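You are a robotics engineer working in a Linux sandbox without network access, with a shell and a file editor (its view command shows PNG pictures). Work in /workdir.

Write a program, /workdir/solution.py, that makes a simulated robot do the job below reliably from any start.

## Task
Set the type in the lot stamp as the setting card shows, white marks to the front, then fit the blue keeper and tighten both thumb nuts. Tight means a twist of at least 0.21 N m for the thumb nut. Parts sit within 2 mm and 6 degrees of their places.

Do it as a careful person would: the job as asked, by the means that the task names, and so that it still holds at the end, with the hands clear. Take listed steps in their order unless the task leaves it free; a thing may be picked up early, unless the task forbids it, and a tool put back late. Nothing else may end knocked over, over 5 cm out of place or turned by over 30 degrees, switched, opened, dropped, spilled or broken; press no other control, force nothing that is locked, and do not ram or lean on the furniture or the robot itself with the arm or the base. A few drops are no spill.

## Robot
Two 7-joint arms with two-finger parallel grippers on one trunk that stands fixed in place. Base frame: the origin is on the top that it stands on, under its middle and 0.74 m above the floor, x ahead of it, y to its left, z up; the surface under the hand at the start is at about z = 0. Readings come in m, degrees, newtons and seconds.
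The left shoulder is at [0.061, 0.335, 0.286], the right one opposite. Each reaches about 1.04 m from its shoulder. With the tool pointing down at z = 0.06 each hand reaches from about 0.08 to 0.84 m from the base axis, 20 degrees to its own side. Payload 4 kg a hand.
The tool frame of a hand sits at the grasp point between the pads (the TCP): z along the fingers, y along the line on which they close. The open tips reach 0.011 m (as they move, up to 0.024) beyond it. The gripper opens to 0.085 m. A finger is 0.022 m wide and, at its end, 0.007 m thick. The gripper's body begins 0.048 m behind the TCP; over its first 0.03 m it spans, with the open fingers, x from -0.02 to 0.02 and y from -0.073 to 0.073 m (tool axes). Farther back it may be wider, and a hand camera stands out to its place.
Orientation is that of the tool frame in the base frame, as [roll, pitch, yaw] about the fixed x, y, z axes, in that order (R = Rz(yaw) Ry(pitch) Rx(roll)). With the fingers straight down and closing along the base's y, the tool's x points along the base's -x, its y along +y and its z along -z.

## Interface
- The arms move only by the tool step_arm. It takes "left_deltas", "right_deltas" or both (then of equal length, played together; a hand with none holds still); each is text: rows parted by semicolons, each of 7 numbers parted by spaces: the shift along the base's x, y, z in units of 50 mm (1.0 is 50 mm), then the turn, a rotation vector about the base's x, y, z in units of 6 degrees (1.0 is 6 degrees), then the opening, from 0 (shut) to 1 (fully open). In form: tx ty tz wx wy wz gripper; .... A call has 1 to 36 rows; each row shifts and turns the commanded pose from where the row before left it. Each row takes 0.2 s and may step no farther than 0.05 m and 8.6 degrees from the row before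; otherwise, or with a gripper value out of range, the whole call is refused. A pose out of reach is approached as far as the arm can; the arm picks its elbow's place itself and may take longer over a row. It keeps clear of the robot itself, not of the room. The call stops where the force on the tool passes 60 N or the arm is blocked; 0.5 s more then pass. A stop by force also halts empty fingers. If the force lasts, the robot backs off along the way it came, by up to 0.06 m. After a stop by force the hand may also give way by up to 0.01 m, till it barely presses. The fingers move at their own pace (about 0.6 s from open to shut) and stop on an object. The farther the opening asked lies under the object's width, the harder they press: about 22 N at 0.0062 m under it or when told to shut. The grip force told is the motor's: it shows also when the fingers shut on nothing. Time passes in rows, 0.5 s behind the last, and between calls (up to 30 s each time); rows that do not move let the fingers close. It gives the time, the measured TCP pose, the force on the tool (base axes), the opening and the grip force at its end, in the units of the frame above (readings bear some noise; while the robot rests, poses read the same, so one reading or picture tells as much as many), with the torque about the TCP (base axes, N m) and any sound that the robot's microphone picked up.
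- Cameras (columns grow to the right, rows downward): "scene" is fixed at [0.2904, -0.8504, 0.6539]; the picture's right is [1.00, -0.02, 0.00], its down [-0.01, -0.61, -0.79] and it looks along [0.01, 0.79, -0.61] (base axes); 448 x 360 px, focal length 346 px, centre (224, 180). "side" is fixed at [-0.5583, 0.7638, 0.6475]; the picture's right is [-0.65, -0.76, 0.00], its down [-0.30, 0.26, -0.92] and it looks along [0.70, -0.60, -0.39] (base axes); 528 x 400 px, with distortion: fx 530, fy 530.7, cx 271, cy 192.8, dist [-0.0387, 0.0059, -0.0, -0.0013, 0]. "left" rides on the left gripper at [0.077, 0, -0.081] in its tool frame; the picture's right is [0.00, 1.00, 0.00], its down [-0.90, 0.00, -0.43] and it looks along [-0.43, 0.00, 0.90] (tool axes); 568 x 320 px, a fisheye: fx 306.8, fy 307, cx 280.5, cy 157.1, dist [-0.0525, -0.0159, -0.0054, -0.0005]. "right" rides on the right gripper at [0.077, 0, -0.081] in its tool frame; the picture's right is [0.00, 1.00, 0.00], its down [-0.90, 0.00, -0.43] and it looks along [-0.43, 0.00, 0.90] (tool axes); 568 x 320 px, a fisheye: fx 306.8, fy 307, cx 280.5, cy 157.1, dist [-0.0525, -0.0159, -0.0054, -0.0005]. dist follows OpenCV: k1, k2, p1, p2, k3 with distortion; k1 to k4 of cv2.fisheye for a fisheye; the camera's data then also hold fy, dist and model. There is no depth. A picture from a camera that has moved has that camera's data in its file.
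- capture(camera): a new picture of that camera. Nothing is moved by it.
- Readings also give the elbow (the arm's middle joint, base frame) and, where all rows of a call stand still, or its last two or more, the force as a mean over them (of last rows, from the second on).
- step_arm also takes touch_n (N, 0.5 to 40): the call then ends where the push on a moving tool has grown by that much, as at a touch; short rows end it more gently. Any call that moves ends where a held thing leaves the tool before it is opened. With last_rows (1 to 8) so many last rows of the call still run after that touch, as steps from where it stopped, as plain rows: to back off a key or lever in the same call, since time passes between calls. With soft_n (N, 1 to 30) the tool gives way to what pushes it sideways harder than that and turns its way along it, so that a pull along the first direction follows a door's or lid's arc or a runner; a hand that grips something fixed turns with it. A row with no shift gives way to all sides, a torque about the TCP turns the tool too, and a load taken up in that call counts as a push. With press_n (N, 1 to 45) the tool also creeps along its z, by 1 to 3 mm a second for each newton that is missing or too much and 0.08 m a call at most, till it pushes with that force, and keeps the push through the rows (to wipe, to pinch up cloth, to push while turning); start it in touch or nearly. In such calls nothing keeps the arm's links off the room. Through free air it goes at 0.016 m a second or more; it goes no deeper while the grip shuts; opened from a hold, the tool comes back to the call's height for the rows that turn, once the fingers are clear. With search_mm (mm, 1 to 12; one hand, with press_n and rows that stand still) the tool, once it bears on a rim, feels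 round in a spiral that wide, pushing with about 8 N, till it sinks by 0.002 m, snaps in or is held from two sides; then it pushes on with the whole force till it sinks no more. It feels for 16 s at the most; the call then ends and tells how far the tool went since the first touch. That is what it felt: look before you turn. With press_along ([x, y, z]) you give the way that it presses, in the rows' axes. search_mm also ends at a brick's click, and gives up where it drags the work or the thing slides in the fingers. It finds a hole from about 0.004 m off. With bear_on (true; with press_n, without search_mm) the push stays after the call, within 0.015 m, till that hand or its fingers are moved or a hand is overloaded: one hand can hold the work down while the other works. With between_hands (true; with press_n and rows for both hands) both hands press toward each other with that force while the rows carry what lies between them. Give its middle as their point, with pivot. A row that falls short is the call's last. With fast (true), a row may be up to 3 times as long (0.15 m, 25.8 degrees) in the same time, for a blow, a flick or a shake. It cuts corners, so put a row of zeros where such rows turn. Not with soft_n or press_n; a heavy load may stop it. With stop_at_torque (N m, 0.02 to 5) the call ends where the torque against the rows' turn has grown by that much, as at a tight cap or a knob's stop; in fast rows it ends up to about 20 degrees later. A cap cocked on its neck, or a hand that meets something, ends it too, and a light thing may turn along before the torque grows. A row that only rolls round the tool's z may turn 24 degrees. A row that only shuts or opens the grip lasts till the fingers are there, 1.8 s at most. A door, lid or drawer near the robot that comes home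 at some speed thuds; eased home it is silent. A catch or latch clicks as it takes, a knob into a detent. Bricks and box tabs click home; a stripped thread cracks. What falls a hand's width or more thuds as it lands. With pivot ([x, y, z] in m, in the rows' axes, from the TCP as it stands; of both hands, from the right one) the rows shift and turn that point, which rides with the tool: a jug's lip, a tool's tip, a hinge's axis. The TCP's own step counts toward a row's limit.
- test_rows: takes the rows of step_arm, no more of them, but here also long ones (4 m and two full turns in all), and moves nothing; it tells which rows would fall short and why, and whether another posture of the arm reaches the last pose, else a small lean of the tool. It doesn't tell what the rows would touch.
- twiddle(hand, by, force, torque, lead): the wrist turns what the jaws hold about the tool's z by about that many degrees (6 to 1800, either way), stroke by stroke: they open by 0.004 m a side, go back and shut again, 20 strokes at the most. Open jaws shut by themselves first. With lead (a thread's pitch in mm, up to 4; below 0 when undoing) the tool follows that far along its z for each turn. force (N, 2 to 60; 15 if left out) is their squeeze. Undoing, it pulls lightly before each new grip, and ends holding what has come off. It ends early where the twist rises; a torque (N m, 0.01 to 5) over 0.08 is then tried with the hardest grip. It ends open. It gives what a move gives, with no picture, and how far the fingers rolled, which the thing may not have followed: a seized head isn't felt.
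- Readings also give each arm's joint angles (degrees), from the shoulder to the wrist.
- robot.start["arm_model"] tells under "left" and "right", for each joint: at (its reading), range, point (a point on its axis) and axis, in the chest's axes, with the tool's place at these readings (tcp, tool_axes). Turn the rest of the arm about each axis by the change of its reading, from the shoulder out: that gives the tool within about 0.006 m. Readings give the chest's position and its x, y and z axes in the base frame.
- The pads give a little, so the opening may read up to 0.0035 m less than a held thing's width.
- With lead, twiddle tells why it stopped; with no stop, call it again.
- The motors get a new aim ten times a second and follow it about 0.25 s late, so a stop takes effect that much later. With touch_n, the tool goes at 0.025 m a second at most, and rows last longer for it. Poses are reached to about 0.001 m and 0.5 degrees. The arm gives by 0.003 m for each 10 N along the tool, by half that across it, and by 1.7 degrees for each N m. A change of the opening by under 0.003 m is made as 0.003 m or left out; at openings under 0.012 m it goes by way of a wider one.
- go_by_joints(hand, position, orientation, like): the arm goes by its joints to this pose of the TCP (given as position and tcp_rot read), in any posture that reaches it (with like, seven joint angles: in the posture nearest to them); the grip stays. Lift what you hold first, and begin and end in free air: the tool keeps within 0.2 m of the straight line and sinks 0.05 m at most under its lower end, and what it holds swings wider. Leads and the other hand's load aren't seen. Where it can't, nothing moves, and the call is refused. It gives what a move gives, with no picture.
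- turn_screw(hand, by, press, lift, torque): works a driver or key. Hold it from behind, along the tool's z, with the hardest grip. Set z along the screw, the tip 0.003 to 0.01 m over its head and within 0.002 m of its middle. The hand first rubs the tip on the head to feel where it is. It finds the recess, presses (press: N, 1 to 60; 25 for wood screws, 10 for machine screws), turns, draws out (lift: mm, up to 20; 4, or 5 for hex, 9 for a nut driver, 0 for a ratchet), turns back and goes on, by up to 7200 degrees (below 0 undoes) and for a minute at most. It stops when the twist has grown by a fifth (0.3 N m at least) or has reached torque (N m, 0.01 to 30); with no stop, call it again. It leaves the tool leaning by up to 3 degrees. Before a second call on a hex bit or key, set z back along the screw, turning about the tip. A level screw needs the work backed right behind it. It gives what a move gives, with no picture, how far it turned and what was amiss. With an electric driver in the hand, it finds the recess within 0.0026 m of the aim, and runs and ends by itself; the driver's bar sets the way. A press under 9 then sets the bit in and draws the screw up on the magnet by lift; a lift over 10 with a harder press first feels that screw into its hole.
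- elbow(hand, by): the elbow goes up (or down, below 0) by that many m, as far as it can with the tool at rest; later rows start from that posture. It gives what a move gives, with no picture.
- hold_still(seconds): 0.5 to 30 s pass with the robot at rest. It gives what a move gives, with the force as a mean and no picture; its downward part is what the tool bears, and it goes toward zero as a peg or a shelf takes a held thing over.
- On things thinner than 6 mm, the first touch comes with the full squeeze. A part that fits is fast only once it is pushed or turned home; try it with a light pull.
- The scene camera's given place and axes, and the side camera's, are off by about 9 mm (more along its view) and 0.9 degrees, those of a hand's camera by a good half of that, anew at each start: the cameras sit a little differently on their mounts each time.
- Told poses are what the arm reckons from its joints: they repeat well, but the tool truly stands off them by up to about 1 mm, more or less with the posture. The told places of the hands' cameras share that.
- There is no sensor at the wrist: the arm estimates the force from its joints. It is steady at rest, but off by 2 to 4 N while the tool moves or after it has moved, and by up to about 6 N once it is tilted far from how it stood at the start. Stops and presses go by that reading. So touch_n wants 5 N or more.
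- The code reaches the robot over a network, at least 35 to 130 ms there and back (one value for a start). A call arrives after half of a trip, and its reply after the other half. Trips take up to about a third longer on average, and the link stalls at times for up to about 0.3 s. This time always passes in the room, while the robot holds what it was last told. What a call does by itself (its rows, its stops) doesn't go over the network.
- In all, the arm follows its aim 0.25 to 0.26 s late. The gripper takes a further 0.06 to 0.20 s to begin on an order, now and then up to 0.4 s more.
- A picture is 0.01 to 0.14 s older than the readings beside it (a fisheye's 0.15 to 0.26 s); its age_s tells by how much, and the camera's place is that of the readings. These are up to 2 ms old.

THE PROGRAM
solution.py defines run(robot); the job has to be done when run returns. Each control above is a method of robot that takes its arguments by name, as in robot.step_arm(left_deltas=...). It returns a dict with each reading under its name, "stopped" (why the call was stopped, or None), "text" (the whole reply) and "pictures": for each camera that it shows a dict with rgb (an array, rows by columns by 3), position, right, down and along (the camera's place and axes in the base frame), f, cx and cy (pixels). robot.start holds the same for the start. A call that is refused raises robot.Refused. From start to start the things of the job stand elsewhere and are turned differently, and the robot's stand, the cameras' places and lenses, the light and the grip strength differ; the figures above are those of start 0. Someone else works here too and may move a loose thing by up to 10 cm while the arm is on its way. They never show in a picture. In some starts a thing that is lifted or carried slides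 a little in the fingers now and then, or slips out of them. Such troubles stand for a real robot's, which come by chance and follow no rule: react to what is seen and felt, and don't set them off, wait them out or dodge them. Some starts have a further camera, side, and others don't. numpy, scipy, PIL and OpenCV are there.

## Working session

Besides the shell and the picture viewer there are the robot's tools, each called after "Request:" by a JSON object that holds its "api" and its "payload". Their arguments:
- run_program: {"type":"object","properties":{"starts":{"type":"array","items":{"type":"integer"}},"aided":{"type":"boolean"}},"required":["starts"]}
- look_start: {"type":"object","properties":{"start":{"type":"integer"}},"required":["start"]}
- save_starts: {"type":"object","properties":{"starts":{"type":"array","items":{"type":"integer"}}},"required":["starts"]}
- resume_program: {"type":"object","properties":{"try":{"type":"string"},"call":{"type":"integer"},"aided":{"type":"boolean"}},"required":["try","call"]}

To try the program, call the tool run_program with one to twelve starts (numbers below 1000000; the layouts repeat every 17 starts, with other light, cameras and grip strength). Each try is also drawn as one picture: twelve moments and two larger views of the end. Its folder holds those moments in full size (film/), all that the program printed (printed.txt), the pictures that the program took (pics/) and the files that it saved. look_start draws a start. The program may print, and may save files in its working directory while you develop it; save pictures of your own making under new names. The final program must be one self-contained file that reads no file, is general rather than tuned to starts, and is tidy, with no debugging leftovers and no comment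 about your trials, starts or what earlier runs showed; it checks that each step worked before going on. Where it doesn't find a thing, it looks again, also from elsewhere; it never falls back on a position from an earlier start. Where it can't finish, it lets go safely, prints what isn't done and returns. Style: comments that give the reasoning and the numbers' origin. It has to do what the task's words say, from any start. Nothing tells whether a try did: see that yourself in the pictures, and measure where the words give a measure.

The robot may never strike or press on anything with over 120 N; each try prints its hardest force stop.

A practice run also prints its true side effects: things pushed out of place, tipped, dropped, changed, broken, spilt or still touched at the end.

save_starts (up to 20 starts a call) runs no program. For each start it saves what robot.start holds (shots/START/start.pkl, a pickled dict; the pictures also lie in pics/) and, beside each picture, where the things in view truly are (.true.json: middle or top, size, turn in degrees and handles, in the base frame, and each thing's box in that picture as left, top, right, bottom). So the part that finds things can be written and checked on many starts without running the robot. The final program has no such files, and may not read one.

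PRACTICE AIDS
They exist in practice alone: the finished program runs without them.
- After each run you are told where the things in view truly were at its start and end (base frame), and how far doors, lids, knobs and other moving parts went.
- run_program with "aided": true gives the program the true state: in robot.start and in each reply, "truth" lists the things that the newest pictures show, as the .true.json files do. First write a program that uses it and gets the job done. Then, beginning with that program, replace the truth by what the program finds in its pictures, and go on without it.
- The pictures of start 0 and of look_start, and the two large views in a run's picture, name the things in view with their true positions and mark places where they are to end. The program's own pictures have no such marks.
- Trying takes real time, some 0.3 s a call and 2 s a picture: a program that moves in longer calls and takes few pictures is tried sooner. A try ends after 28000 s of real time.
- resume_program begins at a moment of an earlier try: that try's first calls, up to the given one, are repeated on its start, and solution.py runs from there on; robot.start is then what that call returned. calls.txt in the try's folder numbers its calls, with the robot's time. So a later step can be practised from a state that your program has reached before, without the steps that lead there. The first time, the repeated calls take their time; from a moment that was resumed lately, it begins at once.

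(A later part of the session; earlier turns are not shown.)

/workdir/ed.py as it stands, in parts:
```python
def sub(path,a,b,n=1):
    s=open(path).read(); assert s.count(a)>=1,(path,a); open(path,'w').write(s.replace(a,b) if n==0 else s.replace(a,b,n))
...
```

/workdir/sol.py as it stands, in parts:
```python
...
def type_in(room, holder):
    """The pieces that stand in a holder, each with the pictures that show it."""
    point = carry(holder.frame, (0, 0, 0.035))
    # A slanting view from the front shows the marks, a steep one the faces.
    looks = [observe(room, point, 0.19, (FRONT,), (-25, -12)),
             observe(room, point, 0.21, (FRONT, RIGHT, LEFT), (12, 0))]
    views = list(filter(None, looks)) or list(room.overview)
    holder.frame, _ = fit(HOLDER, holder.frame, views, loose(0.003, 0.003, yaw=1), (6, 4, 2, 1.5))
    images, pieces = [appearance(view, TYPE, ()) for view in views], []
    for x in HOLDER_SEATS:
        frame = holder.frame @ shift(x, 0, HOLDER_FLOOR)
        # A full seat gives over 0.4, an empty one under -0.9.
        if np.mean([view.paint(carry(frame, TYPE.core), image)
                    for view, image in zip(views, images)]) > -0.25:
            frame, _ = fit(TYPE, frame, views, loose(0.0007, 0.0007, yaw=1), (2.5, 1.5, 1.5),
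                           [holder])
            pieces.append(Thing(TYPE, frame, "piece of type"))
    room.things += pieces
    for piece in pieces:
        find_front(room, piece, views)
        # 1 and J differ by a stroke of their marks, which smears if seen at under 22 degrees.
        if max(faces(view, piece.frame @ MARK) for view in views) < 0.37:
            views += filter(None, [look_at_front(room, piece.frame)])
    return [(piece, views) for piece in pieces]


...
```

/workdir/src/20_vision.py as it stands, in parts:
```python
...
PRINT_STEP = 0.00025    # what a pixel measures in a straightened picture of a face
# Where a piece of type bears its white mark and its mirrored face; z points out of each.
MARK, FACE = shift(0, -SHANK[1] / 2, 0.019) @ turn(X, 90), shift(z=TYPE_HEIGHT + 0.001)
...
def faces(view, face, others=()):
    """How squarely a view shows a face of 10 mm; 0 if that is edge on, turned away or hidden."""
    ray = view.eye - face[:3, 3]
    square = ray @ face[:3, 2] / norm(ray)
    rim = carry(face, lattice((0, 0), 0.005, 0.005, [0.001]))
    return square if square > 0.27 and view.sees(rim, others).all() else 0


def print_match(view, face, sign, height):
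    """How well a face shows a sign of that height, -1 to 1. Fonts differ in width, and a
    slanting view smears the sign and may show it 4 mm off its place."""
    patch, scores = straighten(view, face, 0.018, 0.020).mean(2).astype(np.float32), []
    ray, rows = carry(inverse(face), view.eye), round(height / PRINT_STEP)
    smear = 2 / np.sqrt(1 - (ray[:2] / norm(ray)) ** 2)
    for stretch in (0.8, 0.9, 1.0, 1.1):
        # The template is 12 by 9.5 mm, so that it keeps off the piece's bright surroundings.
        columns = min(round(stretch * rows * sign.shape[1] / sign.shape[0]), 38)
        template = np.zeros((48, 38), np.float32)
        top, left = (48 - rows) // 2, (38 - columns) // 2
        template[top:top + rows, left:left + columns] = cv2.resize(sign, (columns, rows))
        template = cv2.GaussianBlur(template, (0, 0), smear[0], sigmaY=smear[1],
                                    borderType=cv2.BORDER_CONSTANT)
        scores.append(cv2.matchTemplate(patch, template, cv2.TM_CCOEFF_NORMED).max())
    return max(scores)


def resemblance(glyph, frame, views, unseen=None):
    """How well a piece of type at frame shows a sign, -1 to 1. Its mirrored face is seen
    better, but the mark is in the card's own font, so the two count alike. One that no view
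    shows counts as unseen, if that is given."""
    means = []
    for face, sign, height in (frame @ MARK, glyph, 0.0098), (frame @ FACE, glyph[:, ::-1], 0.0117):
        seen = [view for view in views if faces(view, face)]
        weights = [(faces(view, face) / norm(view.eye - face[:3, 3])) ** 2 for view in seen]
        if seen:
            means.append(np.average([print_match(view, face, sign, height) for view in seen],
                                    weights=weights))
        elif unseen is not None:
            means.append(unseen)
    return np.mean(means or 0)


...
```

```bash
cd /workdir; cat src/30_arm.py
```

```text
# --------------------------------------------------------------------------
# One arm: kinematics, routes and moves
# --------------------------------------------------------------------------

JOINT_MARGIN = 4.0      # degrees that a planned way keeps from every joint's end
LOW, HIGH = 0.125, 0.36  # TCP heights: a held part clears the studs; the hand clears the card
CROSSING_GAP = 0.015    # what the hand and its load keep from everything while crossing


def pointing_down(position, like):
    """The tool at position, fingers straight down and closing the same way as in like."""
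    yaw = np.degrees(np.arctan2(like[1, 1], like[0, 1])) + 90
    return flat(*position[:2], yaw, position[2]) @ DOWN


class Arm:
    def __init__(self, room, name):
        self.room, self.name = room, name
        start = room.robot.start
        model = start["arm_model"][name]
        chest = pose(start["chest position"], np.array(start["chest axes"]).T)
        self.zero = np.radians(model["at"])
        self.limits = np.radians(model["range"])
        # Near a straight wrist, joints 5 and 7 flip round and end at their stops.
        self.limits[5, 0] = np.radians(8)
        self.pivots = carry(chest, model["point"])
        self.axes = np.array(model["axis"]) @ chest[:3, :3].T
        self.axes /= norm(self.axes, axis=1, keepdims=True)
        self.rest_tool = chest @ pose(model["tcp"], np.array(model["tool_axes"]).T)
        self.foot = self.pivots[0] * (1, 1, 0)

        self.mount = inverse(self.tool) @ camera_pose(start["pictures"][name])
        self.mount_error = np.eye(4)
        self.mount_doubt = 0.008    # how far the fingers may be from their place in a picture
        self.aim = self.tool        # the commanded pose
        self.fixes = 1              # how many readings that is a mean of
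        self.grip = FULL_OPENING    # the opening last asked for
        self.load = None            # the part that it holds,
        self.hold = None            # that part's frame in the tool's,
        self.load_width = None      # the opening when it was gripped,
        self.load_origin = None     # and its frame then
        self.way_back = []          # from where it has stepped aside to
        self.dead_ends = []         # poses that it has tried for in vain
        self.calibrated = False     # whether its camera's true place has been found

    def reading(self, what):
        return self.room.readings[f"{self.name}_{what}"]

    @property
    def tool(self):
        angles = Rotation.from_euler("xyz", self.reading("tcp_rot"), degrees=True)
        return pose(self.reading("position"), angles.as_matrix())

    @property
    def joints(self):
        return np.radians(self.reading("joint angles"))

    @property
    def opening(self):
        return self.reading("grip_width")

    # ---- kinematics

    def forward(self, joints):
        """The tool's pose, the Jacobian and the joints' places."""
        frame, pivots, axes = np.eye(4), [], []
        for pivot, axis, angle in zip(self.pivots, self.axes, joints - self.zero):
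            pivots.append(frame[:3, :3] @ pivot + frame[:3, 3])
            axes.append(frame[:3, :3] @ axis)
            rotation = rotation_of(axis * angle)
            frame = frame @ pose(pivot - rotation @ pivot, rotation)
        tool, pivots, axes = frame @ self.rest_tool, np.array(pivots), np.array(axes)
        return tool, np.vstack([np.cross(axes, tool[:3, 3] - pivots).T, axes.T]), pivots

    def follow(self, joints, path):
        """Joint angles along a path. The arm's controller takes the least joint motion for
        each step, and so does this; None if it loses the path."""
        trace, start = [], self.forward(joints)[0]
        for end in path:
            for goal in between(start, end, 0.05, 15):
                for _ in range(6):
                    tool, jacobian, _ = self.forward(joints)
                    error = np.concatenate(difference(tool, goal))
                    if norm(error) < 0.001:
                        break
                    joints = joints + jacobian.T @ np.linalg.solve(
                        jacobian @ jacobian.T + 1e-4 * np.eye(6), error)
                else:
                    return None
                trace.append(joints)
            start = end
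        return np.array(trace)

    def margin(self, trace):
        """The least room, in degrees, that any joint has along a trace."""
        if trace is None:
            return -np.inf
        links = np.array([self.forward(joints)[2][2:6] for joints in trace[::-3]])
        # 0.06 m: the links' radius and a little.
        if min((wall.distance(links).min() for wall in self.room.walls), default=1) < 0.06:
            return -np.inf
        # The wrist may bend either way. The elbow's stretched end leaves the arm stiff and
        # slow, so it counts half.
        trace = np.where(np.arange(7) == 5, np.abs(trace), trace)
        low, high = trace - self.limits[:, 0], self.limits[:, 1] - trace
        low[:, 3] /= 2
        return np.degrees(min(low.min(), high.min()))

    def posture(self, path):
        """Joint angles for a path's first pose from which the arm can follow the rest,
        elbow up if that will do; None if there are none."""
        wrist = carry(path[0], (0, 0, -0.31))
        shoulder = self.pivots[1]
        # The wrist's centre is 0.31 m behind the TCP; the links are 0.42 and 0.31 m long.
        for goal in path:
            if not 0.24 < norm(carry(goal, (0, 0, -0.31)) - shoulder) < 0.735:
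                return None
        bearing = np.arctan2(*(wrist - shoulder)[1::-1])
        best, best_margin = None, JOINT_MARGIN
        for swivel in (0, -35, 35, -70, 70):
            seed = np.radians([0, 30, swivel, 90, 0, 60, 0.0])
            place = self.forward(seed)[2][5] - shoulder
            seed[0] = (bearing - np.arctan2(place[1], place[0])) * self.axes[0, 2]
            # Roll the hand first, so that the other joints need not help with that.
            tool = self.forward(seed)[0]
            seed[6] = difference(tool, path[0])[1] @ self.forward(seed)[1][3:, 6]
            trace = self.follow(seed, path[:1])
            if trace is None:
                continue
            joints = (trace[-1] + np.pi) % (2 * np.pi) - np.pi
            margin = self.margin(self.follow(joints, path))
            if margin > best_margin:
                best, best_margin = joints, margin
            if best_margin > 10:
                break
        return best

    # ---- routes

    def clearance(self, poses, opening=None, ignore=(), loaded=True):
        """The least distance between the hand, at these poses, and the room's things."""
        points = hand_points(round(self.opening if opening is None else opening, 3))
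        if self.load is not None and loaded:
            points = np.vstack([points, carry(self.hold, self.load.shape.points[::3])])
        return self.room.clearance(np.array([carry(p, points) for p in poses]), ignore)

    def crossings(self, start, end):
        """Ways from one raised pose to another: turning either way round, on an arc about the
        arm's foot (which keeps the reach even) or straight, tilted or held upright."""
        closing = [np.degrees(np.arctan2(p[1, 1], p[0, 1])) for p in (start, end)]
        short = (closing[1] - closing[0] + 180) % 360 - 180
        upright = [pointing_down(p[:3, 3], p) for p in (start, end)]
        for (first, last), arc, yaw in itertools.product(
                ((start, end), upright), (True, False), (short, short - np.copysign(360, short))):
            move, spin = difference(first, pose(last[:3, 3], turn(Z, -yaw)[:3, :3] @ last[:3, :3]))
            a, b = (complex(*(p[:2, 3] - self.foot[:2])) for p in (first, last))
            count = int(max(norm(move) / 0.04, abs(yaw) / 20, np.degrees(norm(spin)) / 15)) + 1
            way = [first]
            for share in np.arange(1, count + 1) / count:
                step = advance(first, move * share, spin * share)
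                step[:3, :3] = turn(Z, yaw * share)[:3, :3] @ step[:3, :3]
                if arc:
                    spot = (abs(a) + (abs(b) - abs(a)) * share) * np.exp(
                        1j * (np.angle(a) + np.angle(b / a) * share))
                    step[:2, 3] = self.foot[:2] + (spot.real, spot.imag)
                way.append(step)
            yield [start, *way, end]

    def route(self, target, paths=((),), margin=JOINT_MARGIN):
        """A way up, across and down to target, after which one of the paths can follow."""
        here, tested = self.tool, 0
        for height in (LOW, 0.16, 0.22, HIGH):
            up, over = (at_height(p, max(height, p[2, 3])) for p in (here, target))
            # Next to the trunk the way's ends are themselves closer than the usual gap.
            gap = np.clip(self.clearance([up, over]) - 0.002, 0.003, CROSSING_GAP)
            for way in self.crossings(up, over):
                if self.clearance(way) < gap:
                    continue
                trace = self.follow(self.joints, way + [target])
                # The first steps only leave the place where the arm already is.
                if trace is None or self.margin(trace[min(3, len(trace) - 1):]) < margin:
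                    continue
                if all(self.margin(self.follow(trace[-1], [target, *path])) < margin
                       for path in paths):
                    continue
                if self.passes(way + [target, *paths[0][:1]]):
                    return way + [target]
                tested += 1
                if tested == 5:
                    return None
        return None

    def passes(self, path):
        """Whether the robot itself finds the whole path in reach and clear of its own parts."""
        ends = path[:1] + path[1:-6][::len(path) // 26 + 1] + path[1:][-6:]
        return "fall short" not in self.room.ask("test_rows", **self.text(self.steps(ends)))["text"]

    def travel(self, target, onward=(), further=()):
        """Go to target over the things on the bench, by way of a new posture if need be.
        That must do for the onward pose, and should do for one of the further paths too."""
        self.claim(target[:3, 3])
        for paths in filter(None, ([[*onward, *path] for path in further], [onward])):
            way = self.route(target, paths)
            for remedy in (self.come_back, self.lift_elbow,
                           functools.partial(self.new_posture, target, paths)):
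                if way is None and remedy():
                    way = self.route(target, paths)
            if way:
                self.way_back = []
                self.go(way, stride=0.025 if self.load else 0.045)
                return
        self.dead_ends.append([target, *onward][-1])
        raise Trouble(f"the {self.name} arm finds no way to {target[:3, 3].round(3)}")

    def claim(self, *spots):
        """Have the other arm leave room for this one to go to these spots."""
        self.room.worker = self
        for other in self.room.arms:
            if other is not self:
                other.make_way(self, [self.tool[:3, 3], *spots])

    def lift_elbow(self):
        """The elbow drifts sideways from move to move; tells whether it had to be set up."""
        raised, swivel = np.degrees(self.joints[1:3])
        # With the upper arm near upright there is no telling which way is up for the elbow.
        if raised < 20 or not 25 < abs(swivel) < 120:
            return False
        self.call("elbow", by=0.3)
        return True

    def come_back(self):
        """Retrace the way by which the arm stepped aside; tells whether there was one."""
        way, self.way_back = self.way_back, []
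        if way:
            self.claim(*(step[:3, 3] for step in way[::3]))
            self.go(way, stride=0.045, strict=False)
        return bool(way)

    def new_posture(self, target, paths):
        """Take up a posture that suits target and one of the paths from there; tells whether it
        did. It is only done high over the middle of the bench, where the swing meets nothing."""
        way = carry(self.room.chase.frame, (0, -0.12, 0)) - self.foot
        hub = self.foot + 0.42 * way / norm(way) + HIGH * Z
        postures = (self.posture([target, *path]) for path in paths)
        joints = next((joints for joints in postures if joints is not None), None)
        way = next(self.crossings(at_height(target, LOW), pointing_down(hub, target)))
        trace = None if joints is None else self.follow(joints, way)
        if trace is None:
            return False
        # The last joint only rolls the hand. Asked for a roll near its stop, the robot would
        # choose a posture of its own.
        joints = np.r_[trace[-1, :6], np.clip(trace[-1, 6], -2.5, 2.5)]
        if self.margin(joints[None]) < JOINT_MARGIN:
            return False
        self.claim(hub, target[:3, 3])
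        ways = (self.route(pointing_down(hub, turn(Z, change) @ self.tool), margin=margin)
                for margin in (JOINT_MARGIN, -15) for change in (0, 45, -45, 90, -90, 180))
        way = next(filter(None, ways), None)
        if way is None:
            return False
        self.go(way, stride=0.03, strict=False)
        return norm(self.tool[:3, 3] - hub) < 0.08 and self.swing(joints)

    def swing(self, joints, halvings=2):
        """Go by the joints; tells whether it did. What is refused whole may do in halves."""
        tool = self.forward(joints)[0]
        angles = Rotation.from_matrix(tool[:3, :3]).as_euler("xyz", degrees=True)
        try:
            reply = self.call("go_by_joints", position=tool[:3, 3].tolist(),
                              orientation=angles.tolist(), like=np.degrees(joints).tolist())
        except Trouble:
            return halvings > 0 and all(self.swing(end, halvings - 1)
                                        for end in ((self.joints + joints) / 2, joints))
        return not reply["stopped"]

    def make_way(self, worker, spots):
        """Get out of the way if the other arm needs room to reach these spots."""
        spots = [*spots, *carry(self.room.chase.frame, [(x, 0, 0) for x in STUDS])]
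        lane = np.vstack([np.linspace(worker.foot, spot, 12) for spot in spots])[:, :2]

        def gap(hand, elbow=None):
            # Each hand reaches out up to 0.11 m with its camera, so 0.34 m leaves plenty. An
            # elbow is slimmer; when it is up, it stands a third of the way out to the hand.
            elbow = (2 * self.foot + hand) / 3 if elbow is None else elbow
            return min(norm(lane - hand[:2], axis=1).min(),
                       norm(lane - elbow[:2], axis=1).min() + 0.08, 0.34)

        if gap(self.tool[:3, 3]) < 0.28 or self.tool[2, 3] <= LOW:
            self.step_aside(gap)
        hand = self.tool[:3, 3]
        if gap(hand, self.reading("elbow")) < min(gap(hand) - 0.02, 0.25):
            self.call("elbow", by=0.3)

    def step_aside(self, gap):
        """Swing round, high up, to the place with the widest gap."""
        here = self.tool
        bearing = np.degrees(np.arctan2(*(here[:3, 3] - self.foot)[1::-1]))
        # At 0.4 m the upper arm stays off the upright, where joints 1 and 3 trade places.
        places = [(carry(flat(*self.foot[:2], angle), (radius, 0, HIGH)), angle - bearing, radius)
                  for angle in range(-120, 121, 15) for radius in (0.4, 0.28)]
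        places.sort(key=lambda place: (-gap(place[0]), -place[2], abs(place[1])))
        for place, swing, _ in places:
            if gap(place) < gap(here[:3, 3]) + 0.03 and here[2, 3] > HIGH - 0.05:
                return
            for change in (swing, swing + 90, swing - 90):
                target = pointing_down(place, turn(Z, change) @ here)
                way = self.clearance([target]) > 0.03 and self.route(target)
                if way:
                    self.way_back = way[-2::-1] + self.way_back
                    self.go(way, stride=0.045)
                    return

    # ---- moves

    def steps(self, poses):
        return [np.concatenate(difference(a, b)) for a, b in zip([self.aim, *poses], poses)]

    def text(self, steps):
        """Steps (shift, rotation vector) as the argument that step_arm takes."""
        rows = [[*step[:3] / 0.05, *np.degrees(step[3:]) / 6, self.grip / FULL_OPENING]
                for step in steps]
        return {f"{self.name}_deltas": ";".join(" ".join(f"{v:.5f}" for v in r) for r in rows)}

    def call(self, control, **arguments):
        """One of the robot's own routines; where it leaves the commanded pose is not told."""
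        reply = self.room.ask(control, hand=self.name, **arguments)
        self.aim, self.fixes = self.tool, 1
        return reply

    def play(self, steps, **options):
        """Send steps; gives the reason if the robot stopped them.

        Rows count from the commanded pose, round which the joints stick and slip by 0.3 mm.
        So that pose is kept by dead reckoning and as a running mean over the readings."""
        for first in range(0, len(steps), 36):
            batch = steps[first:first + 36]
            stopped = self.room.ask("step_arm", **self.text(batch), **options)["stopped"]
            for step in batch:
                self.aim = advance(self.aim, step[:3], step[3:])
            move, spin = difference(self.aim, self.tool)
            if stopped or norm(move) > 0.0015 or norm(spin) > 0.02:
                self.fixes = 0
            if np.any(batch) or not self.fixes:
                self.fixes = min(self.fixes + 1, 5)
                self.aim = advance(self.aim, move / self.fixes, spin / self.fixes)
            if stopped and self.load and "left the tool" in stopped:
                raise Trouble(f"the {self.load.name} has slipped out of the fingers")
            if stopped:
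                return stopped
        return None

    def line(self, path, stride, swing=8):
        """Steps along straight lines through the poses of path."""
        return self.steps([step for start, end in zip([self.aim, *path], path)
                           for step in between(start, end, stride, swing)])

    def go(self, path, stride=0.02, strict=True):
        """Through the poses of path, in free air."""
        # A reading taken under load is off by the arm's give, and so is the move after it.
        for way in (path, path[-1:]):
            stopped = self.play(self.line(way, stride))
            move, spin = difference(self.tool, path[-1])
            if stopped or norm(move) < 0.002 and norm(spin) < 0.03:
                break
        if stopped or strict and (norm(move) > 0.004 or norm(spin) > 0.04):
            raise Trouble(f"the {self.name} arm did not arrive: {stopped or 'it fell short'}")

    def feel(self, path, force, stride=0.002):
        """Through the poses of path till the push has grown by force; tells whether it did.
        The stop comes 0.25 s late, which at 2 mm a row adds another 8 N."""
        return self.play(self.line(path, stride, 2), touch_n=force) is not None

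        self.grip = opening
        self.play([np.zeros(6)] * 3)

    def look(self):
        """A picture at rest: the fisheye's are up to 0.26 s old."""
        self.room.ask("hold_still", seconds=0.6)
        picture = self.room.ask("capture", camera=self.name)["pictures"][self.name]
        return View(picture, self, self.opening)
```

```bash
cd /workdir; cat src/60_grasp.py; cat ed.py build.sh sm.sh; cat dev/trace.py dev/only.py
```

```text
# --------------------------------------------------------------------------
# Ways to hold a part, and the choice between them
# --------------------------------------------------------------------------

PAD_HALF = 0.011        # half a finger's width
SLACK = 0.009           # how much wider than the part the jaws come down
TIP_GAP = 0.0016        # between fingertips and bench: the tool is within 1 mm of its reading
CHANGE_OF_HANDS = 2.0   # what it costs to call in the other arm; 10 degrees of lean cost 1


Grasp = collections.namedtuple("Grasp", "tool width")    # the tool's pose in the part's frame


def grasp_at(x, z, tilt, width):
    """The grasp with the fingertips' middle at (x, 0, z) of the part's frame. A positive tilt,
    about the closing line, raises the camera."""
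    return Grasp(shift(x, 0, z) @ DOWN @ turn(Y, tilt) @ shift(z=-tip_reach(width)), width)


def kept_above(grasp, frame, level):
    """The grasp, drawn back till the fingertips' corners are above level with the part there."""
    tool = frame @ grasp.tool
    corners = [(x, y, tip_reach(grasp.width)) for x in (-PAD_HALF, PAD_HALF)
               for y in (-grasp.width / 2 - 0.012, grasp.width / 2 + 0.012)]
    short = max(level - carry(tool, corners)[:, 2].min(), 0)
    return Grasp(inverse(frame) @ drawn_back(tool, short), grasp.width)


def setting_grasps(shape):
    """Grasps with which a part can be put in its final place."""
    if shape is NUT:
        # By its upper half: with the nut home, the turning fingers pass 3 mm over the type.
        return [grasp_at(0, 0.008, 0, NUT_WIDTH)]
    if shape is KEEPER:
        return [kept_above(grasp_at(0, 0, tilt, KEEPER_WIDTH), np.eye(4), TIP_GAP)
                for tilt in (0, -10, -20)]
    # Across the row, the camera over the pockets still empty. The fingers end 2.4 mm above
    # the chase and 2 mm short of the neighbour's shank, whose face is 10 mm from the middle.
    grasps = []
    for tilt in (0, -8, 8, -16, 16):
        x = PAD_HALF * (np.cos(np.radians(tilt)) + np.tan(np.radians(max(tilt, 0)))) - 0.008
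        grasps.append(kept_above(grasp_at(x, 0, tilt, SHANK[1]), np.eye(4), 0.015))
    return grasps


def moving_grasps(shape):
    """Every grasp worth trying on a part that may lie anyhow: across it or from end to end,
    from all round, at the pads' middle or nearer their edges, with the tips more or less deep."""
    turns = [turn(Z, side) for side in range(0, 360, {NUT: 30, KEEPER: 180}.get(shape, 90))]
    turns += [turn(X, 90), turn(X, -90)] * (shape in (TYPE, SPACER))
    aside = 0.03 if shape is KEEPER else 0.006
    for axes, tilt, x, depth in itertools.product(turns, range(0, 360, 15), (0, -aside, aside),
                                                  (0.006, 0)):
        width = round(np.ptp(shape.corners @ axes[:3, 1]), 3)
        yield Grasp(pose(shape.middle) @ axes @ turn(Y, tilt) @ DOWN
                    @ shift(x, 0, depth - tip_reach(width)), width)


def bite(shape, grasp):
    """The area, in square millimetres, over which each pad bears on the part."""
    pad = lattice((0, 0), PAD_HALF - 0.001, 0.002, [0])[:, [0, 2, 1]]
    pad += (tip_reach(grasp.width) - PAD_HALF) * Z
    return min(4 * (shape.distance(carry(grasp.tool, pad + y * Y)) < 0).sum()
               for y in (grasp.width / 2 - 0.001, 0.001 - grasp.width / 2))


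def likenesses(shape):
    """The turns that leave a part looking the same."""
    if shape is TYPE:
        return [np.eye(4)]
    return [turn(Z, angle) for angle in range(0, 360, 30 if shape is NUT else 180)]


def slant(tool):
    return 180 - lean(tool)


def drawn_back(tool, height):
    """The tool raised by height, within the plane of its pads."""
    up = Z - tool[2, 1] * tool[:3, 1]
    return pose(up * height / up[2]) @ tool


def overhead(tool, least=0.04):
    """The tool drawn back to the height at which it crosses the bench."""
    return drawn_back(tool, max(LOW - tool[2, 3], least))


class Move:
    """One arm takes a part with a grasp and puts it down at goal."""

    def __init__(self, arm, part, grasp, goal, cost=0.0):
        self.arm, self.part, self.grasp, self.goal = arm, part, grasp, goal
        self.pick, self.place = part.frame @ grasp.tool, goal @ grasp.tool
        self.cost = (cost + (slant(self.pick) + slant(self.place)) / 20
                     + CHANGE_OF_HANDS * (arm is not arm.room.worker))

    def crowding(self, tool):
        """The cost of the open hand's way down to a pose: the fingers need a millimetre of
        room and like five; the rest of the hand, whose size is less sure, likes twenty."""
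        way = [drawn_back(tool, height) for height in (0, 0.01, 0.025, 0.045, 0.07)]
        gap = self.arm.clearance(way, self.grasp.width + SLACK, [self.part], loaded=False)
        if gap < 0.001:
            return np.inf
        body = self.arm.room.clearance(carry(tool, HAND_BODY), [self.part])
        return 2 * max(0, 1 - gap / 0.005) + 2 * max(0, 1 - body / 0.02)

    def strain(self, tool):
        """The cost of the arm's coming down on a pose: the more the nearer that is to poses that
        it has failed at, and endless after two failures or out of reach."""
        doubt = sum(np.exp(-(norm(move) / 0.05) ** 2 - (norm(spin) / 0.7) ** 2)
                    for move, spin in (difference(end, tool) for end in self.arm.dead_ends))
        if doubt > 1.5 or self.arm.posture([overhead(tool), tool]) is None:
            return np.inf
        return 4 * doubt


def cheapest(moves, outlook=lambda goal: 0):
    """The cheapest of the moves that has room and is in reach; None if there is none. outlook
    tells the cost of what must follow. These tests are slow, so each is made only when a move's
    turn has come, and is then kept."""
    costs = {}
    queue = sorted((move.cost, index, 0) for index, move in enumerate(moves))
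    while queue:
        cost, index, done = heapq.heappop(queue)
        move = moves[index]
        tool = move.place if done % 2 or move.arm.load else move.pick
        # Room is a matter of a millimetre, reach of a centimetre.
        if done < 2:
            test, frame, key = move.crowding, tool, (move.grasp.width, *tool.round(4).flat)
        elif done < 4:
            test, frame, key = move.strain, tool, (move.arm, *tool.round(2).flat)
        elif done == 4:
            test, frame, key = outlook, move.goal, tuple(move.goal.flat)
        else:
            return move
        if key not in costs:
            costs[key] = test(frame)
        if costs[key] < np.inf:
            heapq.heappush(queue, (cost + costs[key], index, done + 1))
    return None


def direct_move(room, part, goal):
    """The easiest move that takes an upright part straight to its goal; None if there is none."""
    return cheapest([Move(arm, part, Grasp(same @ tool, width), goal @ inverse(same))
                     for arm in room.hands for tool, width in setting_grasps(part.shape)
                     for same in likenesses(part.shape)])


def free_spots(room, part):
    """Upright poses on the bench in front of the chase, with room for the hand all round:
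    the best place, and the next best that lie well apart, each with four headings."""
    rated = []
    for x, y in itertools.product(np.arange(-0.2, 0.21, 0.04), np.arange(-0.26, -0.07, 0.02)):
        spot = levelled(room.chase.frame @ shift(x, y))
        points = carry(spot, part.shape.corners) * (1, 1, 0) + 0.004 * Z
        points = np.linspace(points, points.mean(0), 8)
        gap = min(thing.distance(points).min() for thing in room.obstacles if thing is not part)
        reach = [norm(spot[:3, 3] - arm.foot) for arm in room.arms]
        # With the tool upright an arm works best from 0.3 to 0.6 m off its foot.
        awkward = sum(max(0.3 - r, r - 0.6, 0) for r in reach)
        if gap > 0.015:
            rated.append((20 * max(0.045 - gap, 0) + 3 * awkward + apart(spot, part.frame), spot))
    spots = []
    for _, spot in sorted(rated, key=lambda entry: entry[0]):
        if all(apart(spot, other) > 0.07 for other in spots):
            spots.append(spot)
    sides = (0, 180) if part.shape is KEEPER else (0, 90, 180, 270)
    return [spot @ turn(Z, side) for spot in spots[:3] for side in sides]


def on_bench(shape, attitude):
    """The frame of a shape that is turned like attitude and rests over the origin."""
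    frame = pose(rotation=attitude[:3, :3]) @ shift(*-shape.middle)
    return shift(z=-shape.span(frame)[0]) @ frame


def bench_moves(room, part, attitudes, cost=0):
    """The moves that put a part on a free spot in one of these attitudes."""
    shape, spots, moves = part.shape, free_spots(room, part), []
    floor = shape.span(part.frame)[0] + TIP_GAP
    picks = [kept_above(grasp, part.frame, floor) for grasp in moving_grasps(shape)
             if slant(part.frame @ grasp.tool) < 66]
    for attitude in attitudes:
        stance = on_bench(shape, attitude)
        for grasp in picks:
            if slant(stance @ grasp.tool) < 66:
                grasp = kept_above(grasp, stance, TIP_GAP)
                # The grasp that sets type bears on 130 square millimetres.
                area = bite(shape, grasp)
                moves += [Move(arm, part, grasp, spot @ stance, cost + 100 / area + rank / 20)
                          for rank, spot in enumerate(spots) for arm in room.hands if area >= 60]
    return moves


def detour(room, part, goal):
    """The easiest move that puts a part on a free spot, for a better grasp from there. Camera
    and wrist keep the hand within 35 degrees one way and 65 the other, so it turns a part by a
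    quarter at most: one that is head down or hemmed in is first laid on its side."""
    standing = [np.eye(4)]
    lying = [turn(axis, way) for axis in (X, Y) for way in (90, -90) if part.shape is not KEEPER]

    def outlook(frame):
        last, cost = part.frame, 0
        for way in (0, 180)[:1 + (part.tumbled and lean(frame) < 10)]:
            room.note(part, frame @ turn(Z, way))
            if lean(part.frame) < 10:
                cost += 8 / (1 + part.tumbled) * (direct_move(room, part, goal) is None)
            else:
                cost += 20 * (cheapest(bench_moves(room, part, standing)) is None)
        room.note(part, last)
        return cost

    # Laying it down costs the move that stands it up again, which is 6 or more, and a risk.
    return cheapest(bench_moves(room, part, standing)
                    + bench_moves(room, part, lying, 20 if part.set_aside else 10), outlook)
def sub(path,a,b,n=1):
    s=open(path).read(); assert s.count(a)>=1,(path,a); open(path,'w').write(s.replace(a,b) if n==0 else s.replace(a,b,n))
def cut(path,a,b,new):
    s=open(path).read(); i=s.index(a); j=len(s) if b is None else s.index(b,i+1); open(path,'w').write(s[:i]+new+s[j:])
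G,V,A,R,S,P,J=['src/'+x+'.py' for x in('10_geometry','20_vision','30_arm','40_room','50_survey','60_grasp','70_job')]
#!/bin/bash
cd /workdir; cat src/*.py > solution.py
if [ -n "$1" ]; then cat dev/log.py "$@" >> solution.py; fi
cat src/*.py > sol.py
python3 -c "import ast;ast.parse(open('solution.py').read())"
#!/bin/bash
# short summary of a batch
for r in runs/$1*; do echo "== $r"; grep -E "scores|survey|>>>|wiggle|DETOUR|find_front" $r/trace.txt | grep -v "stamp is set" | sed -E 's/scores \[[^]]*\]//' | cut -c1-150; grep -E "calibrate|check_row" $r/trace.txt | awk '/calibrate/{printf "%s %s ",$4,$7} /check_row/{m=9;for(i=4;i<=NF;i++)if($i<m)m=$i; printf "marks>=%s",m} END{print ""}'; grep twiddle $r/trace.txt | sed -E 's/.*twiddle \(([0-9.]*), ([0-9.]*), ([0-9.-]*),.*\)( the)?.*/\2:\3\4/; s/ the/!/; s/\.0//g; s/0\.//' | tr '\n' ' '; echo; done

import time as _time
_R=[None]
def _t(): return '%6.1f #%d'%(_R[0].readings['time'],_R[0].robot.n)
def _c(F):
    F=inverse(_R[0].chase.frame)@F; return '(%.1f %.1f %.1f|%.1f %.1f)'%(*(F[:3,3]*1000),heading(F),lean(F))
def _six(F): return '(%.1f %.1f %.1f|%.1f %.1f %.1f)'%(*(F[:3,3]*1000),*np.degrees(difference(np.eye(4),F)[1]))
def _nm(s): return [k for k,v in globals().items() if v is s and k.isupper()][0]
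_F=open('trace.txt','w')
def _p(*a): print(*a,file=_F,flush=True)
_print=print
def print(*a,**k):
    _print(*a,**k)
    if 'file' not in k and _R[0]: _p(_t(),'>>>',*a)
def _wrap(name,show,owner=None):
    f=getattr(owner,name) if owner else globals()[name]
    def g(*a,**k):
        try: r=f(*a,**k)
        except Trouble as e: _p(_t(),name,'TROUBLE',e); raise
        s=show(r,*a,**k)
        if s is not None: _p(_t(),name,s)
        return r
    if owner: setattr(owner,name,g)
    else: globals()[name]=g
_L={}
def _keep(key,i=None):
    def show(r,*a,**k): _L.setdefault(key,[]).append(r if i is None else r[i]); del _L[key][:-4]
    return show
def _last(key): v=_L.pop(key,[]); return key+' '+' '.join('%.2f'%x for x in v)
_wrap('fit',_keep('sup',1)); _wrap('likeness',_keep('like'))
_wrap('find_chase',lambda r,room:(room.chase.frame[:2,3].round(3),round(heading(room.chase.frame))))
_wrap('calibrate',lambda r,arm,c,v,*o:'%s n=%d sup %.2f %s'%(arm.name,len(v),r[1],(arm.mount_error[:3,3]*1000).round(1)))
_wrap('recognise',lambda r,sh,p,v,*a:(_L.clear(),'%s n=%d cov %.2f sup %.2f %s'%(_nm(r[0].shape),len(v),r[1],r[2],_c(r[0].frame)) if r[0] else 'None')[1])
_wrap('sightings',lambda r,room,v,sh:'n=%d '%len(v)+' '.join('%.2f(%.0f %.0f %.0f)'%(s,*(inverse(room.chase.frame)@p)[:3,3]*1000) for s,p in r[:5]) if room.fitted or len(v)!=4 or not any(t.shape in(SPACER,NUT) for t in room.things) else None)
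_wrap('find_stud',lambda r,v,top:'None' if r is None else (r@top[:3,:3]*1000).round(1))
_wrap('look_down',lambda r,room,p,*a:carry(inverse(room.chase.frame),p).round(2))
_wrap('find_keeper',lambda r,*a:_c(r))
_wrap('confirm',lambda r,room,p,*a,**k:'%s %s %s %s'%(r,_c(p.frame),_last('sup'),_last('like')))
_wrap('sight_load',lambda r,arm,*a:'%s hold %s %s %s'%(_c(arm.tool@arm.hold),_six(DOWN@arm.hold),_last('sup'),_last('like')))
_wrap('sight_seat',lambda r,arm,*a:'%s chase %s'%(_last('sup'),(*(_R[0].chase.frame[:2,3]*1000).round(1).tolist(),round(float(heading(_R[0].chase.frame)),2))))
_wrap('lift',lambda r,move:'hold %s w %.1f'%(_six(DOWN@move.arm.hold),move.arm.opening*1000))
_wrap('locate_chase',lambda r,room:'%s %s'%(_last('sup'),(*(_R[0].chase.frame[:2,3]*1000).round(1).tolist(),round(float(heading(_R[0].chase.frame)),2))))
_wrap('next_move',lambda r,room,part,seat:'== %s %s %s %d/%d %s'%(seat.name,part.name,r[0].arm.name,round(slant(r[0].pick)),round(slant(r[0].place)),'' if r[1] else 'DETOUR') if _R[0].fitted or seat is SEATS[0] or not r[1] or r[0].arm is not room.worker else None)
_wrap('insert',lambda r,move,seat:'%s F %s'%(_c(move.arm.tool@move.arm.hold),move.arm.reading('force')))
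_wrap('wiggle',lambda r,arm,R:'%s %s'%(R,_c(arm.tool@arm.hold)))
for _n in('reach_round','put_down','tighten','free_hand','relocate','install','recover','is_seated'): _wrap(_n,lambda r,*a,_n=_n,**k:None if _n in('reach_round','install') else r or '')
_wrap('call',lambda r,arm,c,**k:'%s %s %s %s'%(arm.name,c,(round(float(k["by"])),k["torque"],r.get('fingers rolled'),arm.reading('position')) if c=='twiddle' else '',r['stopped'] or ''),Arm)
_lsa=linear_sum_assignment
def linear_sum_assignment(S,maximize):
    a,b=_lsa(S,maximize=maximize); tot=S[a,b].sum(); m=[]
    for i,j in zip(a,b):
        S2=S.copy(); S2[i,j]=-9; x,y=_lsa(S2,maximize=True); m.append(tot-S2[x,y].sum())
    _p(_t(),'raw1',np.sort(S[0])[::-1][:3].round(2)); _p(_t(),'scores',S[a,b].round(2),'margins',np.round(m,2)); return a,b
_Room=Room
def Room(robot):
    _R[0]=_Room(_Log(robot)); return _R[0]
def _seat_name(p):
    x,y=carry(inverse(_R[0].chase.frame),p.frame[:3,3])[:2]
    try: return ('KPR??'[round((x-.216)/.042)] if x>0 else ('12345' if y<-.03 else '7CFGJ')[round((x+.384)/.042)])
    except IndexError: return '?'
_wrap('survey',lambda r,room:''.join('_' if p.shape is SPACER else _seat_name(p)+('' if p.frame[:3,0]@room.chase.frame[:3,0]>0 else '!') for p in r[:12]))
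_wrap('find_front',lambda r,room,p,v:'%s %.2f %s'%(_c(p.frame),marking(p.frame,v,room.around(p)),p.tumbled) if room.fitted or p.tumbled or marking(p.frame,v,room.around(p))<.09 or p.frame[:3,0]@room.chase.frame[:3,0]<0 else None)
_wrap('follow_face',_keep('like',1))
_wrap('sight_nut',lambda r,room,nut,v:'%s %s %s %s'%(r,_c(nut.frame),_last('sup'),_last('like')))
_wrap('check_row',lambda r,room:' '.join(_M))
_M=[]
_wrap('marking',lambda r,f,v,o:_M.append('%s/%.2f'%(_last('like')[-4:],r)) if len(_R[0].fitted)==12 else None)
_wrap('look_at_front',lambda r,room,f:'%s %.2f'%(r.arm.name,faces(r,f@MARK)) if r else 'None')
# dev only: the survey alone
def run(robot):
    room=Room(robot)
    try: survey(room)
    except Trouble as e: print('Stopped',e)
```

```bash
cd /workdir; cat t54.py; cat > e.py <<'EOF'
from ed import *
sub(V,'''def print_match(''','''def resolution(view, face):
    """Over how many pixels a view spreads a sign of 10 mm on a face, the way that it is worst."""
    return 0.01 * view.focal[0] * faces(view, face) / norm(view.eye - face[:3, 3])


def print_match(''')
sub(V,'''        seen = [view for view in views if faces(view, face)]
        weights = [(faces(view, face) / norm(view.eye - face[:3, 3])) ** 2 for view in seen]
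''','''        seen = [view for view in views if resolution(view, face) > LEGIBLE]
        weights = [resolution(view, face) ** 2 for view in seen]
''')
sub(V,'''# Where a piece of type bears''','''LEGIBLE = 4.5           # pixels over a sign's height; with fewer its strokes run together
# Where a piece of type bears''')
sub(S,'''        # 1 and J differ by a stroke of their marks, which smears if seen at under 22 degrees.
        if max(faces(view, piece.frame @ MARK) for view in views) < 0.37:
''','''        # 1 and J differ by a single stroke of their marks, so those must be seen well.
        if max(resolution(view, piece.frame @ MARK) for view in views) < LEGIBLE + 1:
''')
EOF
python3 e.py; ./build.sh dev/trace.py dev/only.py; export OMP_NUM_THREADS=1 OPENBLAS_NUM_THREADS=1; time python3 t54.py | tail -50
```

```text
from data import *
import pickle,glob
from t50 import report,NAMES
def go(fn):
    cv,cf,P=pickle.load(open(fn,'rb')); G=[g for g in(card_glyph(cv,cf@shift(x,FRONT_ROW)) for x in CELLS) if g is not None]; D={n:(f,v) for n,f,v in P}
    return np.array([[resemblance(g,*D[n],.95) for n in NAMES] for g in G])
from multiprocessing import Pool
F=sorted(glob.glob('gl/*.pkl')); S=Pool(2).map(go,F)
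report('all',S,lambda s:s); report('not21',[s for s,f in zip(S,F) if 'start21' not in f],lambda s:s)
  all   true min 0.81 min 10.04 K0.21 R0.12 G0.13 20.15 70.15 P0.08  z 15.5 K7.9 R9.3 G8.1 25.1 77.3 P8.5
  not21 true min 0.81 min 10.05 K0.21 R0.12 G0.13 20.15 70.17 P0.08  z 16.2 K7.8 R9.5 G8.0 25.5 78.4 P8.3
real	0m22.992s
user	0m38.913s
sys	0m1.830s
```

Request:
{"api": "run_program", "payload": {"starts": [18,21,1,4], "aided": true}}

```text
start 18: the program ran to its end; ended at 346 s after 159 calls; force stops 0; side effects: none; picture: runs/044_start18/film.png
truly, at the start (base frame, m): letter p type middle [0.355, -0.238, 0.027], turned -90.0 degrees; figure seven type middle [0.355, 0.404, 0.027], turned -90.0 degrees; brass spacer middle [0.273, -0.47, 0.017], turned 72.0 degrees; figure two type middle [0.245, 0.362, 0.027], turned -90.0 degrees; figure five type middle [0.245, 0.236, 0.027], turned -90.0 degrees; figure four type middle [0.245, 0.278, 0.027], turned -90.0 degrees; figure three type middle [0.245, 0.32, 0.027], turned -90.0 degrees; brass spacer middle [0.163, -0.267, 0.017], turned -57.0 degrees; letter g type middle [0.355, 0.278, 0.027], turned -90.0 degrees; letter r type middle [0.355, -0.28, 0.027], turned -90.0 degrees; letter k type middle [0.355, -0.196, 0.027], turned -90.0 degrees; figure one type middle [0.245, 0.404, 0.027], turned -90.0 degrees; keeper plate middle [0.142, 0.067, 0.004], turned 72.0 degrees; thumb nut middle [0.183, -0.113, 0.008], turned -79.0 degrees; thumb nut middle [0.231, -0.308, 0.008], turned 155.0 degrees; letter j type middle [0.355, 0.236, 0.027], turned -90.0 degrees
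truly, at the end (base frame, m): letter p type middle [0.355, -0.238, 0.027], turned -90.0 degrees; figure seven type middle [0.355, 0.404, 0.027], turned -90.0 degrees; brass spacer middle [0.273, -0.47, 0.017], turned 72.0 degrees; figure two type middle [0.245, 0.362, 0.027], turned -90.0 degrees; figure five type middle [0.245, 0.236, 0.027], turned -90.0 degrees; figure four type middle [0.245, 0.278, 0.027], turned -90.0 degrees; figure three type middle [0.245, 0.32, 0.027], turned -90.0 degrees; brass spacer middle [0.163, -0.267, 0.017], turned -57.0 degrees; letter g type middle [0.355, 0.278, 0.027], turned -90.0 degrees; letter r type middle [0.355, -0.28, 0.027], turned -90.0 degrees; letter k type middle [0.355, -0.196, 0.027], turned -90.0 degrees; figure one type middle [0.245, 0.404, 0.027], turned -90.0 degrees; keeper plate middle [0.142, 0.067, 0.004], turned 72.0 degrees; thumb nut middle [0.183, -0.113, 0.008], turned -79.0 degrees; thumb nut middle [0.231, -0.308, 0.008], turned 155.0 degrees; type chase middle [0.325, 0.02, 0.033], turned -90.0 degrees
   REFUSED go_by_joints it found no way there; nothing moved

start 21: the program ran to its end; ended at 283 s after 154 calls; force stops 0; side effects: none; picture: runs/044_start21/film.png
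truly, at the start (base frame, m): letter p type middle [0.355, -0.238, 0.027], turned -90.0 degrees; figure seven type middle [0.355, 0.404, 0.027], turned -90.0 degrees; brass spacer middle [0.204, -0.197, 0.017], turned 75.0 degrees; figure two type middle [0.245, 0.362, 0.027], turned -90.0 degrees; figure five type middle [0.245, 0.236, 0.027], turned -90.0 degrees; figure four type middle [0.245, 0.278, 0.027], turned -90.0 degrees; figure three type middle [0.245, 0.32, 0.027], turned -90.0 degrees; brass spacer middle [0.202, -0.316, 0.017], turned 81.0 degrees; letter g type middle [0.355, 0.278, 0.027], turned -90.0 degrees; letter r type middle [0.355, -0.28, 0.027], turned -90.0 degrees; letter k type middle [0.355, -0.196, 0.027], turned -90.0 degrees; figure one type middle [0.245, 0.404, 0.027], turned -90.0 degrees; keeper plate middle [0.127, -0.087, 0.004], turned 100.0 degrees; thumb nut middle [0.26, -0.137, 0.008], turned -98.0 degrees; thumb nut middle [0.267, -0.26, 0.008], turned 0.0 degrees; letter j type middle [0.355, 0.236, 0.027], turned -90.0 degrees
truly, at the end (base frame, m): letter p type middle [0.355, -0.238, 0.027], turned -90.0 degrees; figure seven type middle [0.355, 0.404, 0.027], turned -90.0 degrees; brass spacer middle [0.204, -0.197, 0.017], turned 75.0 degrees; figure two type middle [0.245, 0.362, 0.027], turned -90.0 degrees; figure five type middle [0.245, 0.236, 0.027], turned -90.0 degrees; figure four type middle [0.245, 0.278, 0.027], turned -90.0 degrees; figure three type middle [0.245, 0.32, 0.027], turned -90.0 degrees; brass spacer middle [0.202, -0.316, 0.017], turned 81.0 degrees; letter g type middle [0.355, 0.278, 0.027], turned -90.0 degrees; letter r type middle [0.355, -0.28, 0.027], turned -90.0 degrees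; letter k type middle [0.355, -0.196, 0.027], turned -90.0 degrees; figure one type middle [0.245, 0.404, 0.027], turned -90.0 degrees; keeper plate middle [0.127, -0.087, 0.004], turned 100.0 degrees; thumb nut middle [0.26, -0.137, 0.008], turned -98.0 degrees; thumb nut middle [0.267, -0.26, 0.008], turned 0.0 degrees; type chase middle [0.325, 0.02, 0.033], turned -90.0 degrees

start 1: the program ran to its end; ended at 320 s after 165 calls; force stops 0; side effects: none; picture: runs/044_start1/film.png
truly, at the start (base frame, m): letter p type middle [0.355, -0.238, 0.027], turned -90.0 degrees; figure seven type middle [0.355, 0.404, 0.027], turned -90.0 degrees; brass spacer middle [0.273, -0.47, 0.017], turned 72.0 degrees; figure two type middle [0.245, 0.362, 0.027], turned -90.0 degrees; figure five type middle [0.245, 0.236, 0.027], turned -90.0 degrees; figure four type middle [0.245, 0.278, 0.027], turned -90.0 degrees; figure three type middle [0.245, 0.32, 0.027], turned -90.0 degrees; brass spacer middle [0.163, -0.267, 0.017], turned -56.0 degrees; letter g type middle [0.355, 0.278, 0.027], turned -90.0 degrees; letter r type middle [0.355, -0.28, 0.027], turned -90.0 degrees; letter k type middle [0.355, -0.196, 0.027], turned -90.0 degrees; figure one type middle [0.245, 0.404, 0.027], turned -90.0 degrees; keeper plate middle [0.142, 0.067, 0.004], turned 72.0 degrees; thumb nut middle [0.183, -0.113, 0.008], turned -79.0 degrees; thumb nut middle [0.231, -0.308, 0.008], turned 155.0 degrees; setting card middle [0.555, -0.096, 0.133], turned -91.0 degrees
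truly, at the end (base frame, m): letter p type middle [0.355, -0.238, 0.027], turned -90.0 degrees; figure seven type middle [0.355, 0.404, 0.027], turned -90.0 degrees; brass spacer middle [0.273, -0.47, 0.017], turned 72.0 degrees; figure two type middle [0.245, 0.362, 0.027], turned -90.0 degrees; figure five type middle [0.245, 0.236, 0.027], turned -90.0 degrees; figure four type middle [0.245, 0.278, 0.027], turned -90.0 degrees; figure three type middle [0.245, 0.32, 0.027], turned -90.0 degrees; brass spacer middle [0.163, -0.267, 0.017], turned -56.0 degrees; letter g type middle [0.355, 0.278, 0.027], turned -90.0 degrees; letter r type middle [0.355, -0.28, 0.027], turned -90.0 degrees; letter k type middle [0.355, -0.196, 0.027], turned -90.0 degrees; figure one type middle [0.245, 0.404, 0.027], turned -90.0 degrees; keeper plate middle [0.142, 0.067, 0.004], turned 72.0 degrees; thumb nut middle [0.183, -0.113, 0.008], turned -79.0 degrees; thumb nut middle [0.231, -0.308, 0.008], turned 155.0 degrees; type chase middle [0.325, 0.02, 0.033], turned -90.0 degrees

start 4: the program ran to its end; ended at 263 s after 144 calls; force stops 0; side effects: none; picture: runs/044_start4/film.png
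truly, at the start (base frame, m): letter p type middle [0.355, -0.238, 0.027], turned -90.0 degrees; figure seven type middle [0.355, 0.404, 0.027], turned -90.0 degrees; brass spacer middle [0.204, -0.197, 0.017], turned 75.0 degrees; figure two type middle [0.245, 0.362, 0.027], turned -90.0 degrees; figure five type middle [0.245, 0.236, 0.027], turned -90.0 degrees; figure four type middle [0.245, 0.278, 0.027], turned -90.0 degrees; figure three type middle [0.245, 0.32, 0.027], turned -90.0 degrees; brass spacer middle [0.202, -0.316, 0.017], turned 81.0 degrees; letter g type middle [0.355, 0.278, 0.027], turned -90.0 degrees; letter r type middle [0.355, -0.28, 0.027], turned -90.0 degrees; letter k type middle [0.355, -0.196, 0.027], turned -90.0 degrees; figure one type middle [0.245, 0.404, 0.027], turned -90.0 degrees; keeper plate middle [0.127, -0.087, 0.004], turned 100.0 degrees; thumb nut middle [0.26, -0.137, 0.008], turned -98.0 degrees; thumb nut middle [0.267, -0.26, 0.008], turned 0.0 degrees; setting card middle [0.526, 0.008, 0.133], turned -92.0 degrees
truly, at the end (base frame, m): letter p type middle [0.355, -0.238, 0.027], turned -90.0 degrees; figure seven type middle [0.355, 0.404, 0.027], turned -90.0 degrees; brass spacer middle [0.204, -0.197, 0.017], turned 75.0 degrees; figure two type middle [0.245, 0.362, 0.027], turned -90.0 degrees; figure five type middle [0.245, 0.236, 0.027], turned -90.0 degrees; figure four type middle [0.245, 0.278, 0.027], turned -90.0 degrees; figure three type middle [0.245, 0.32, 0.027], turned -90.0 degrees; brass spacer middle [0.202, -0.316, 0.017], turned 81.0 degrees; letter g type middle [0.355, 0.278, 0.027], turned -90.0 degrees; letter r type middle [0.355, -0.28, 0.027], turned -90.0 degrees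; letter k type middle [0.355, -0.196, 0.027], turned -90.0 degrees; figure one type middle [0.245, 0.404, 0.027], turned -90.0 degrees; keeper plate middle [0.127, -0.087, 0.004], turned 100.0 degrees; thumb nut middle [0.26, -0.137, 0.008], turned -98.0 degrees; thumb nut middle [0.267, -0.26, 0.008], turned 0.0 degrees; type chase middle [0.325, 0.02, 0.033], turned -90.0 degrees
```

```bash
cd /workdir; for r in runs/044*; do echo $r; grep -E "raw1|scores|survey|look_at_front|>>>" $r/trace.txt; done
```

```text
runs/044_start1
 149.8 #96 look_at_front left 0.59
 162.2 #101 look_at_front left 0.43
 180.1 #112 raw1 [0.92 0.85 0.8 ]
 180.1 #112 scores [0.92 0.93 0.89 0.89 0.9  0.91 0.95 0.88 0.96 0.95] margins [0.06 0.25 0.18 0.18 0.12 0.18 0.32 0.22 0.23 0.1 ]
 319.7 #165 survey 1KRG_3452_7P
runs/044_start18
 156.2 #86 >>>    REFUSED go_by_joints it found no way there; nothing moved
 183.9 #98 look_at_front left 0.60
 197.1 #104 look_at_front right 0.47
 208.1 #112 raw1 [0.89 0.83 0.82]
 208.1 #112 scores [0.89 0.93 0.9  0.92 0.93 0.93 0.96 0.89 0.97 0.95] margins [0.06 0.26 0.19 0.18 0.18 0.22 0.35 0.22 0.23 0.09]
 345.5 #158 survey 1KRG_3452_7P
runs/044_start21
 150.5 #96 look_at_front left 0.59
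 161.7 #102 look_at_front right 0.30
 166.4 #106 look_at_front right 0.51
 177.4 #114 raw1 [0.92 0.85 0.83]
 177.4 #114 scores [0.92 0.93 0.89 0.89 0.9  0.91 0.95 0.86 0.96 0.94] margins [0.07 0.27 0.19 0.16 0.12 0.16 0.34 0.15 0.2  0.09]
 282.5 #154 survey 1KRG_3452_7P
runs/044_start4
 141.4 #89 look_at_front left 0.61
 152.4 #95 look_at_front right 0.30
 157.0 #99 look_at_front right 0.50
 167.7 #107 raw1 [0.93 0.86 0.83]
 167.7 #107 scores [0.93 0.93 0.91 0.87 0.91 0.93 0.95 0.86 0.96 0.96] margins [0.07 0.21 0.19 0.21 0.13 0.19 0.3  0.13 0.18 0.08]
 262.9 #144 survey 1KRG_3452_7P
```

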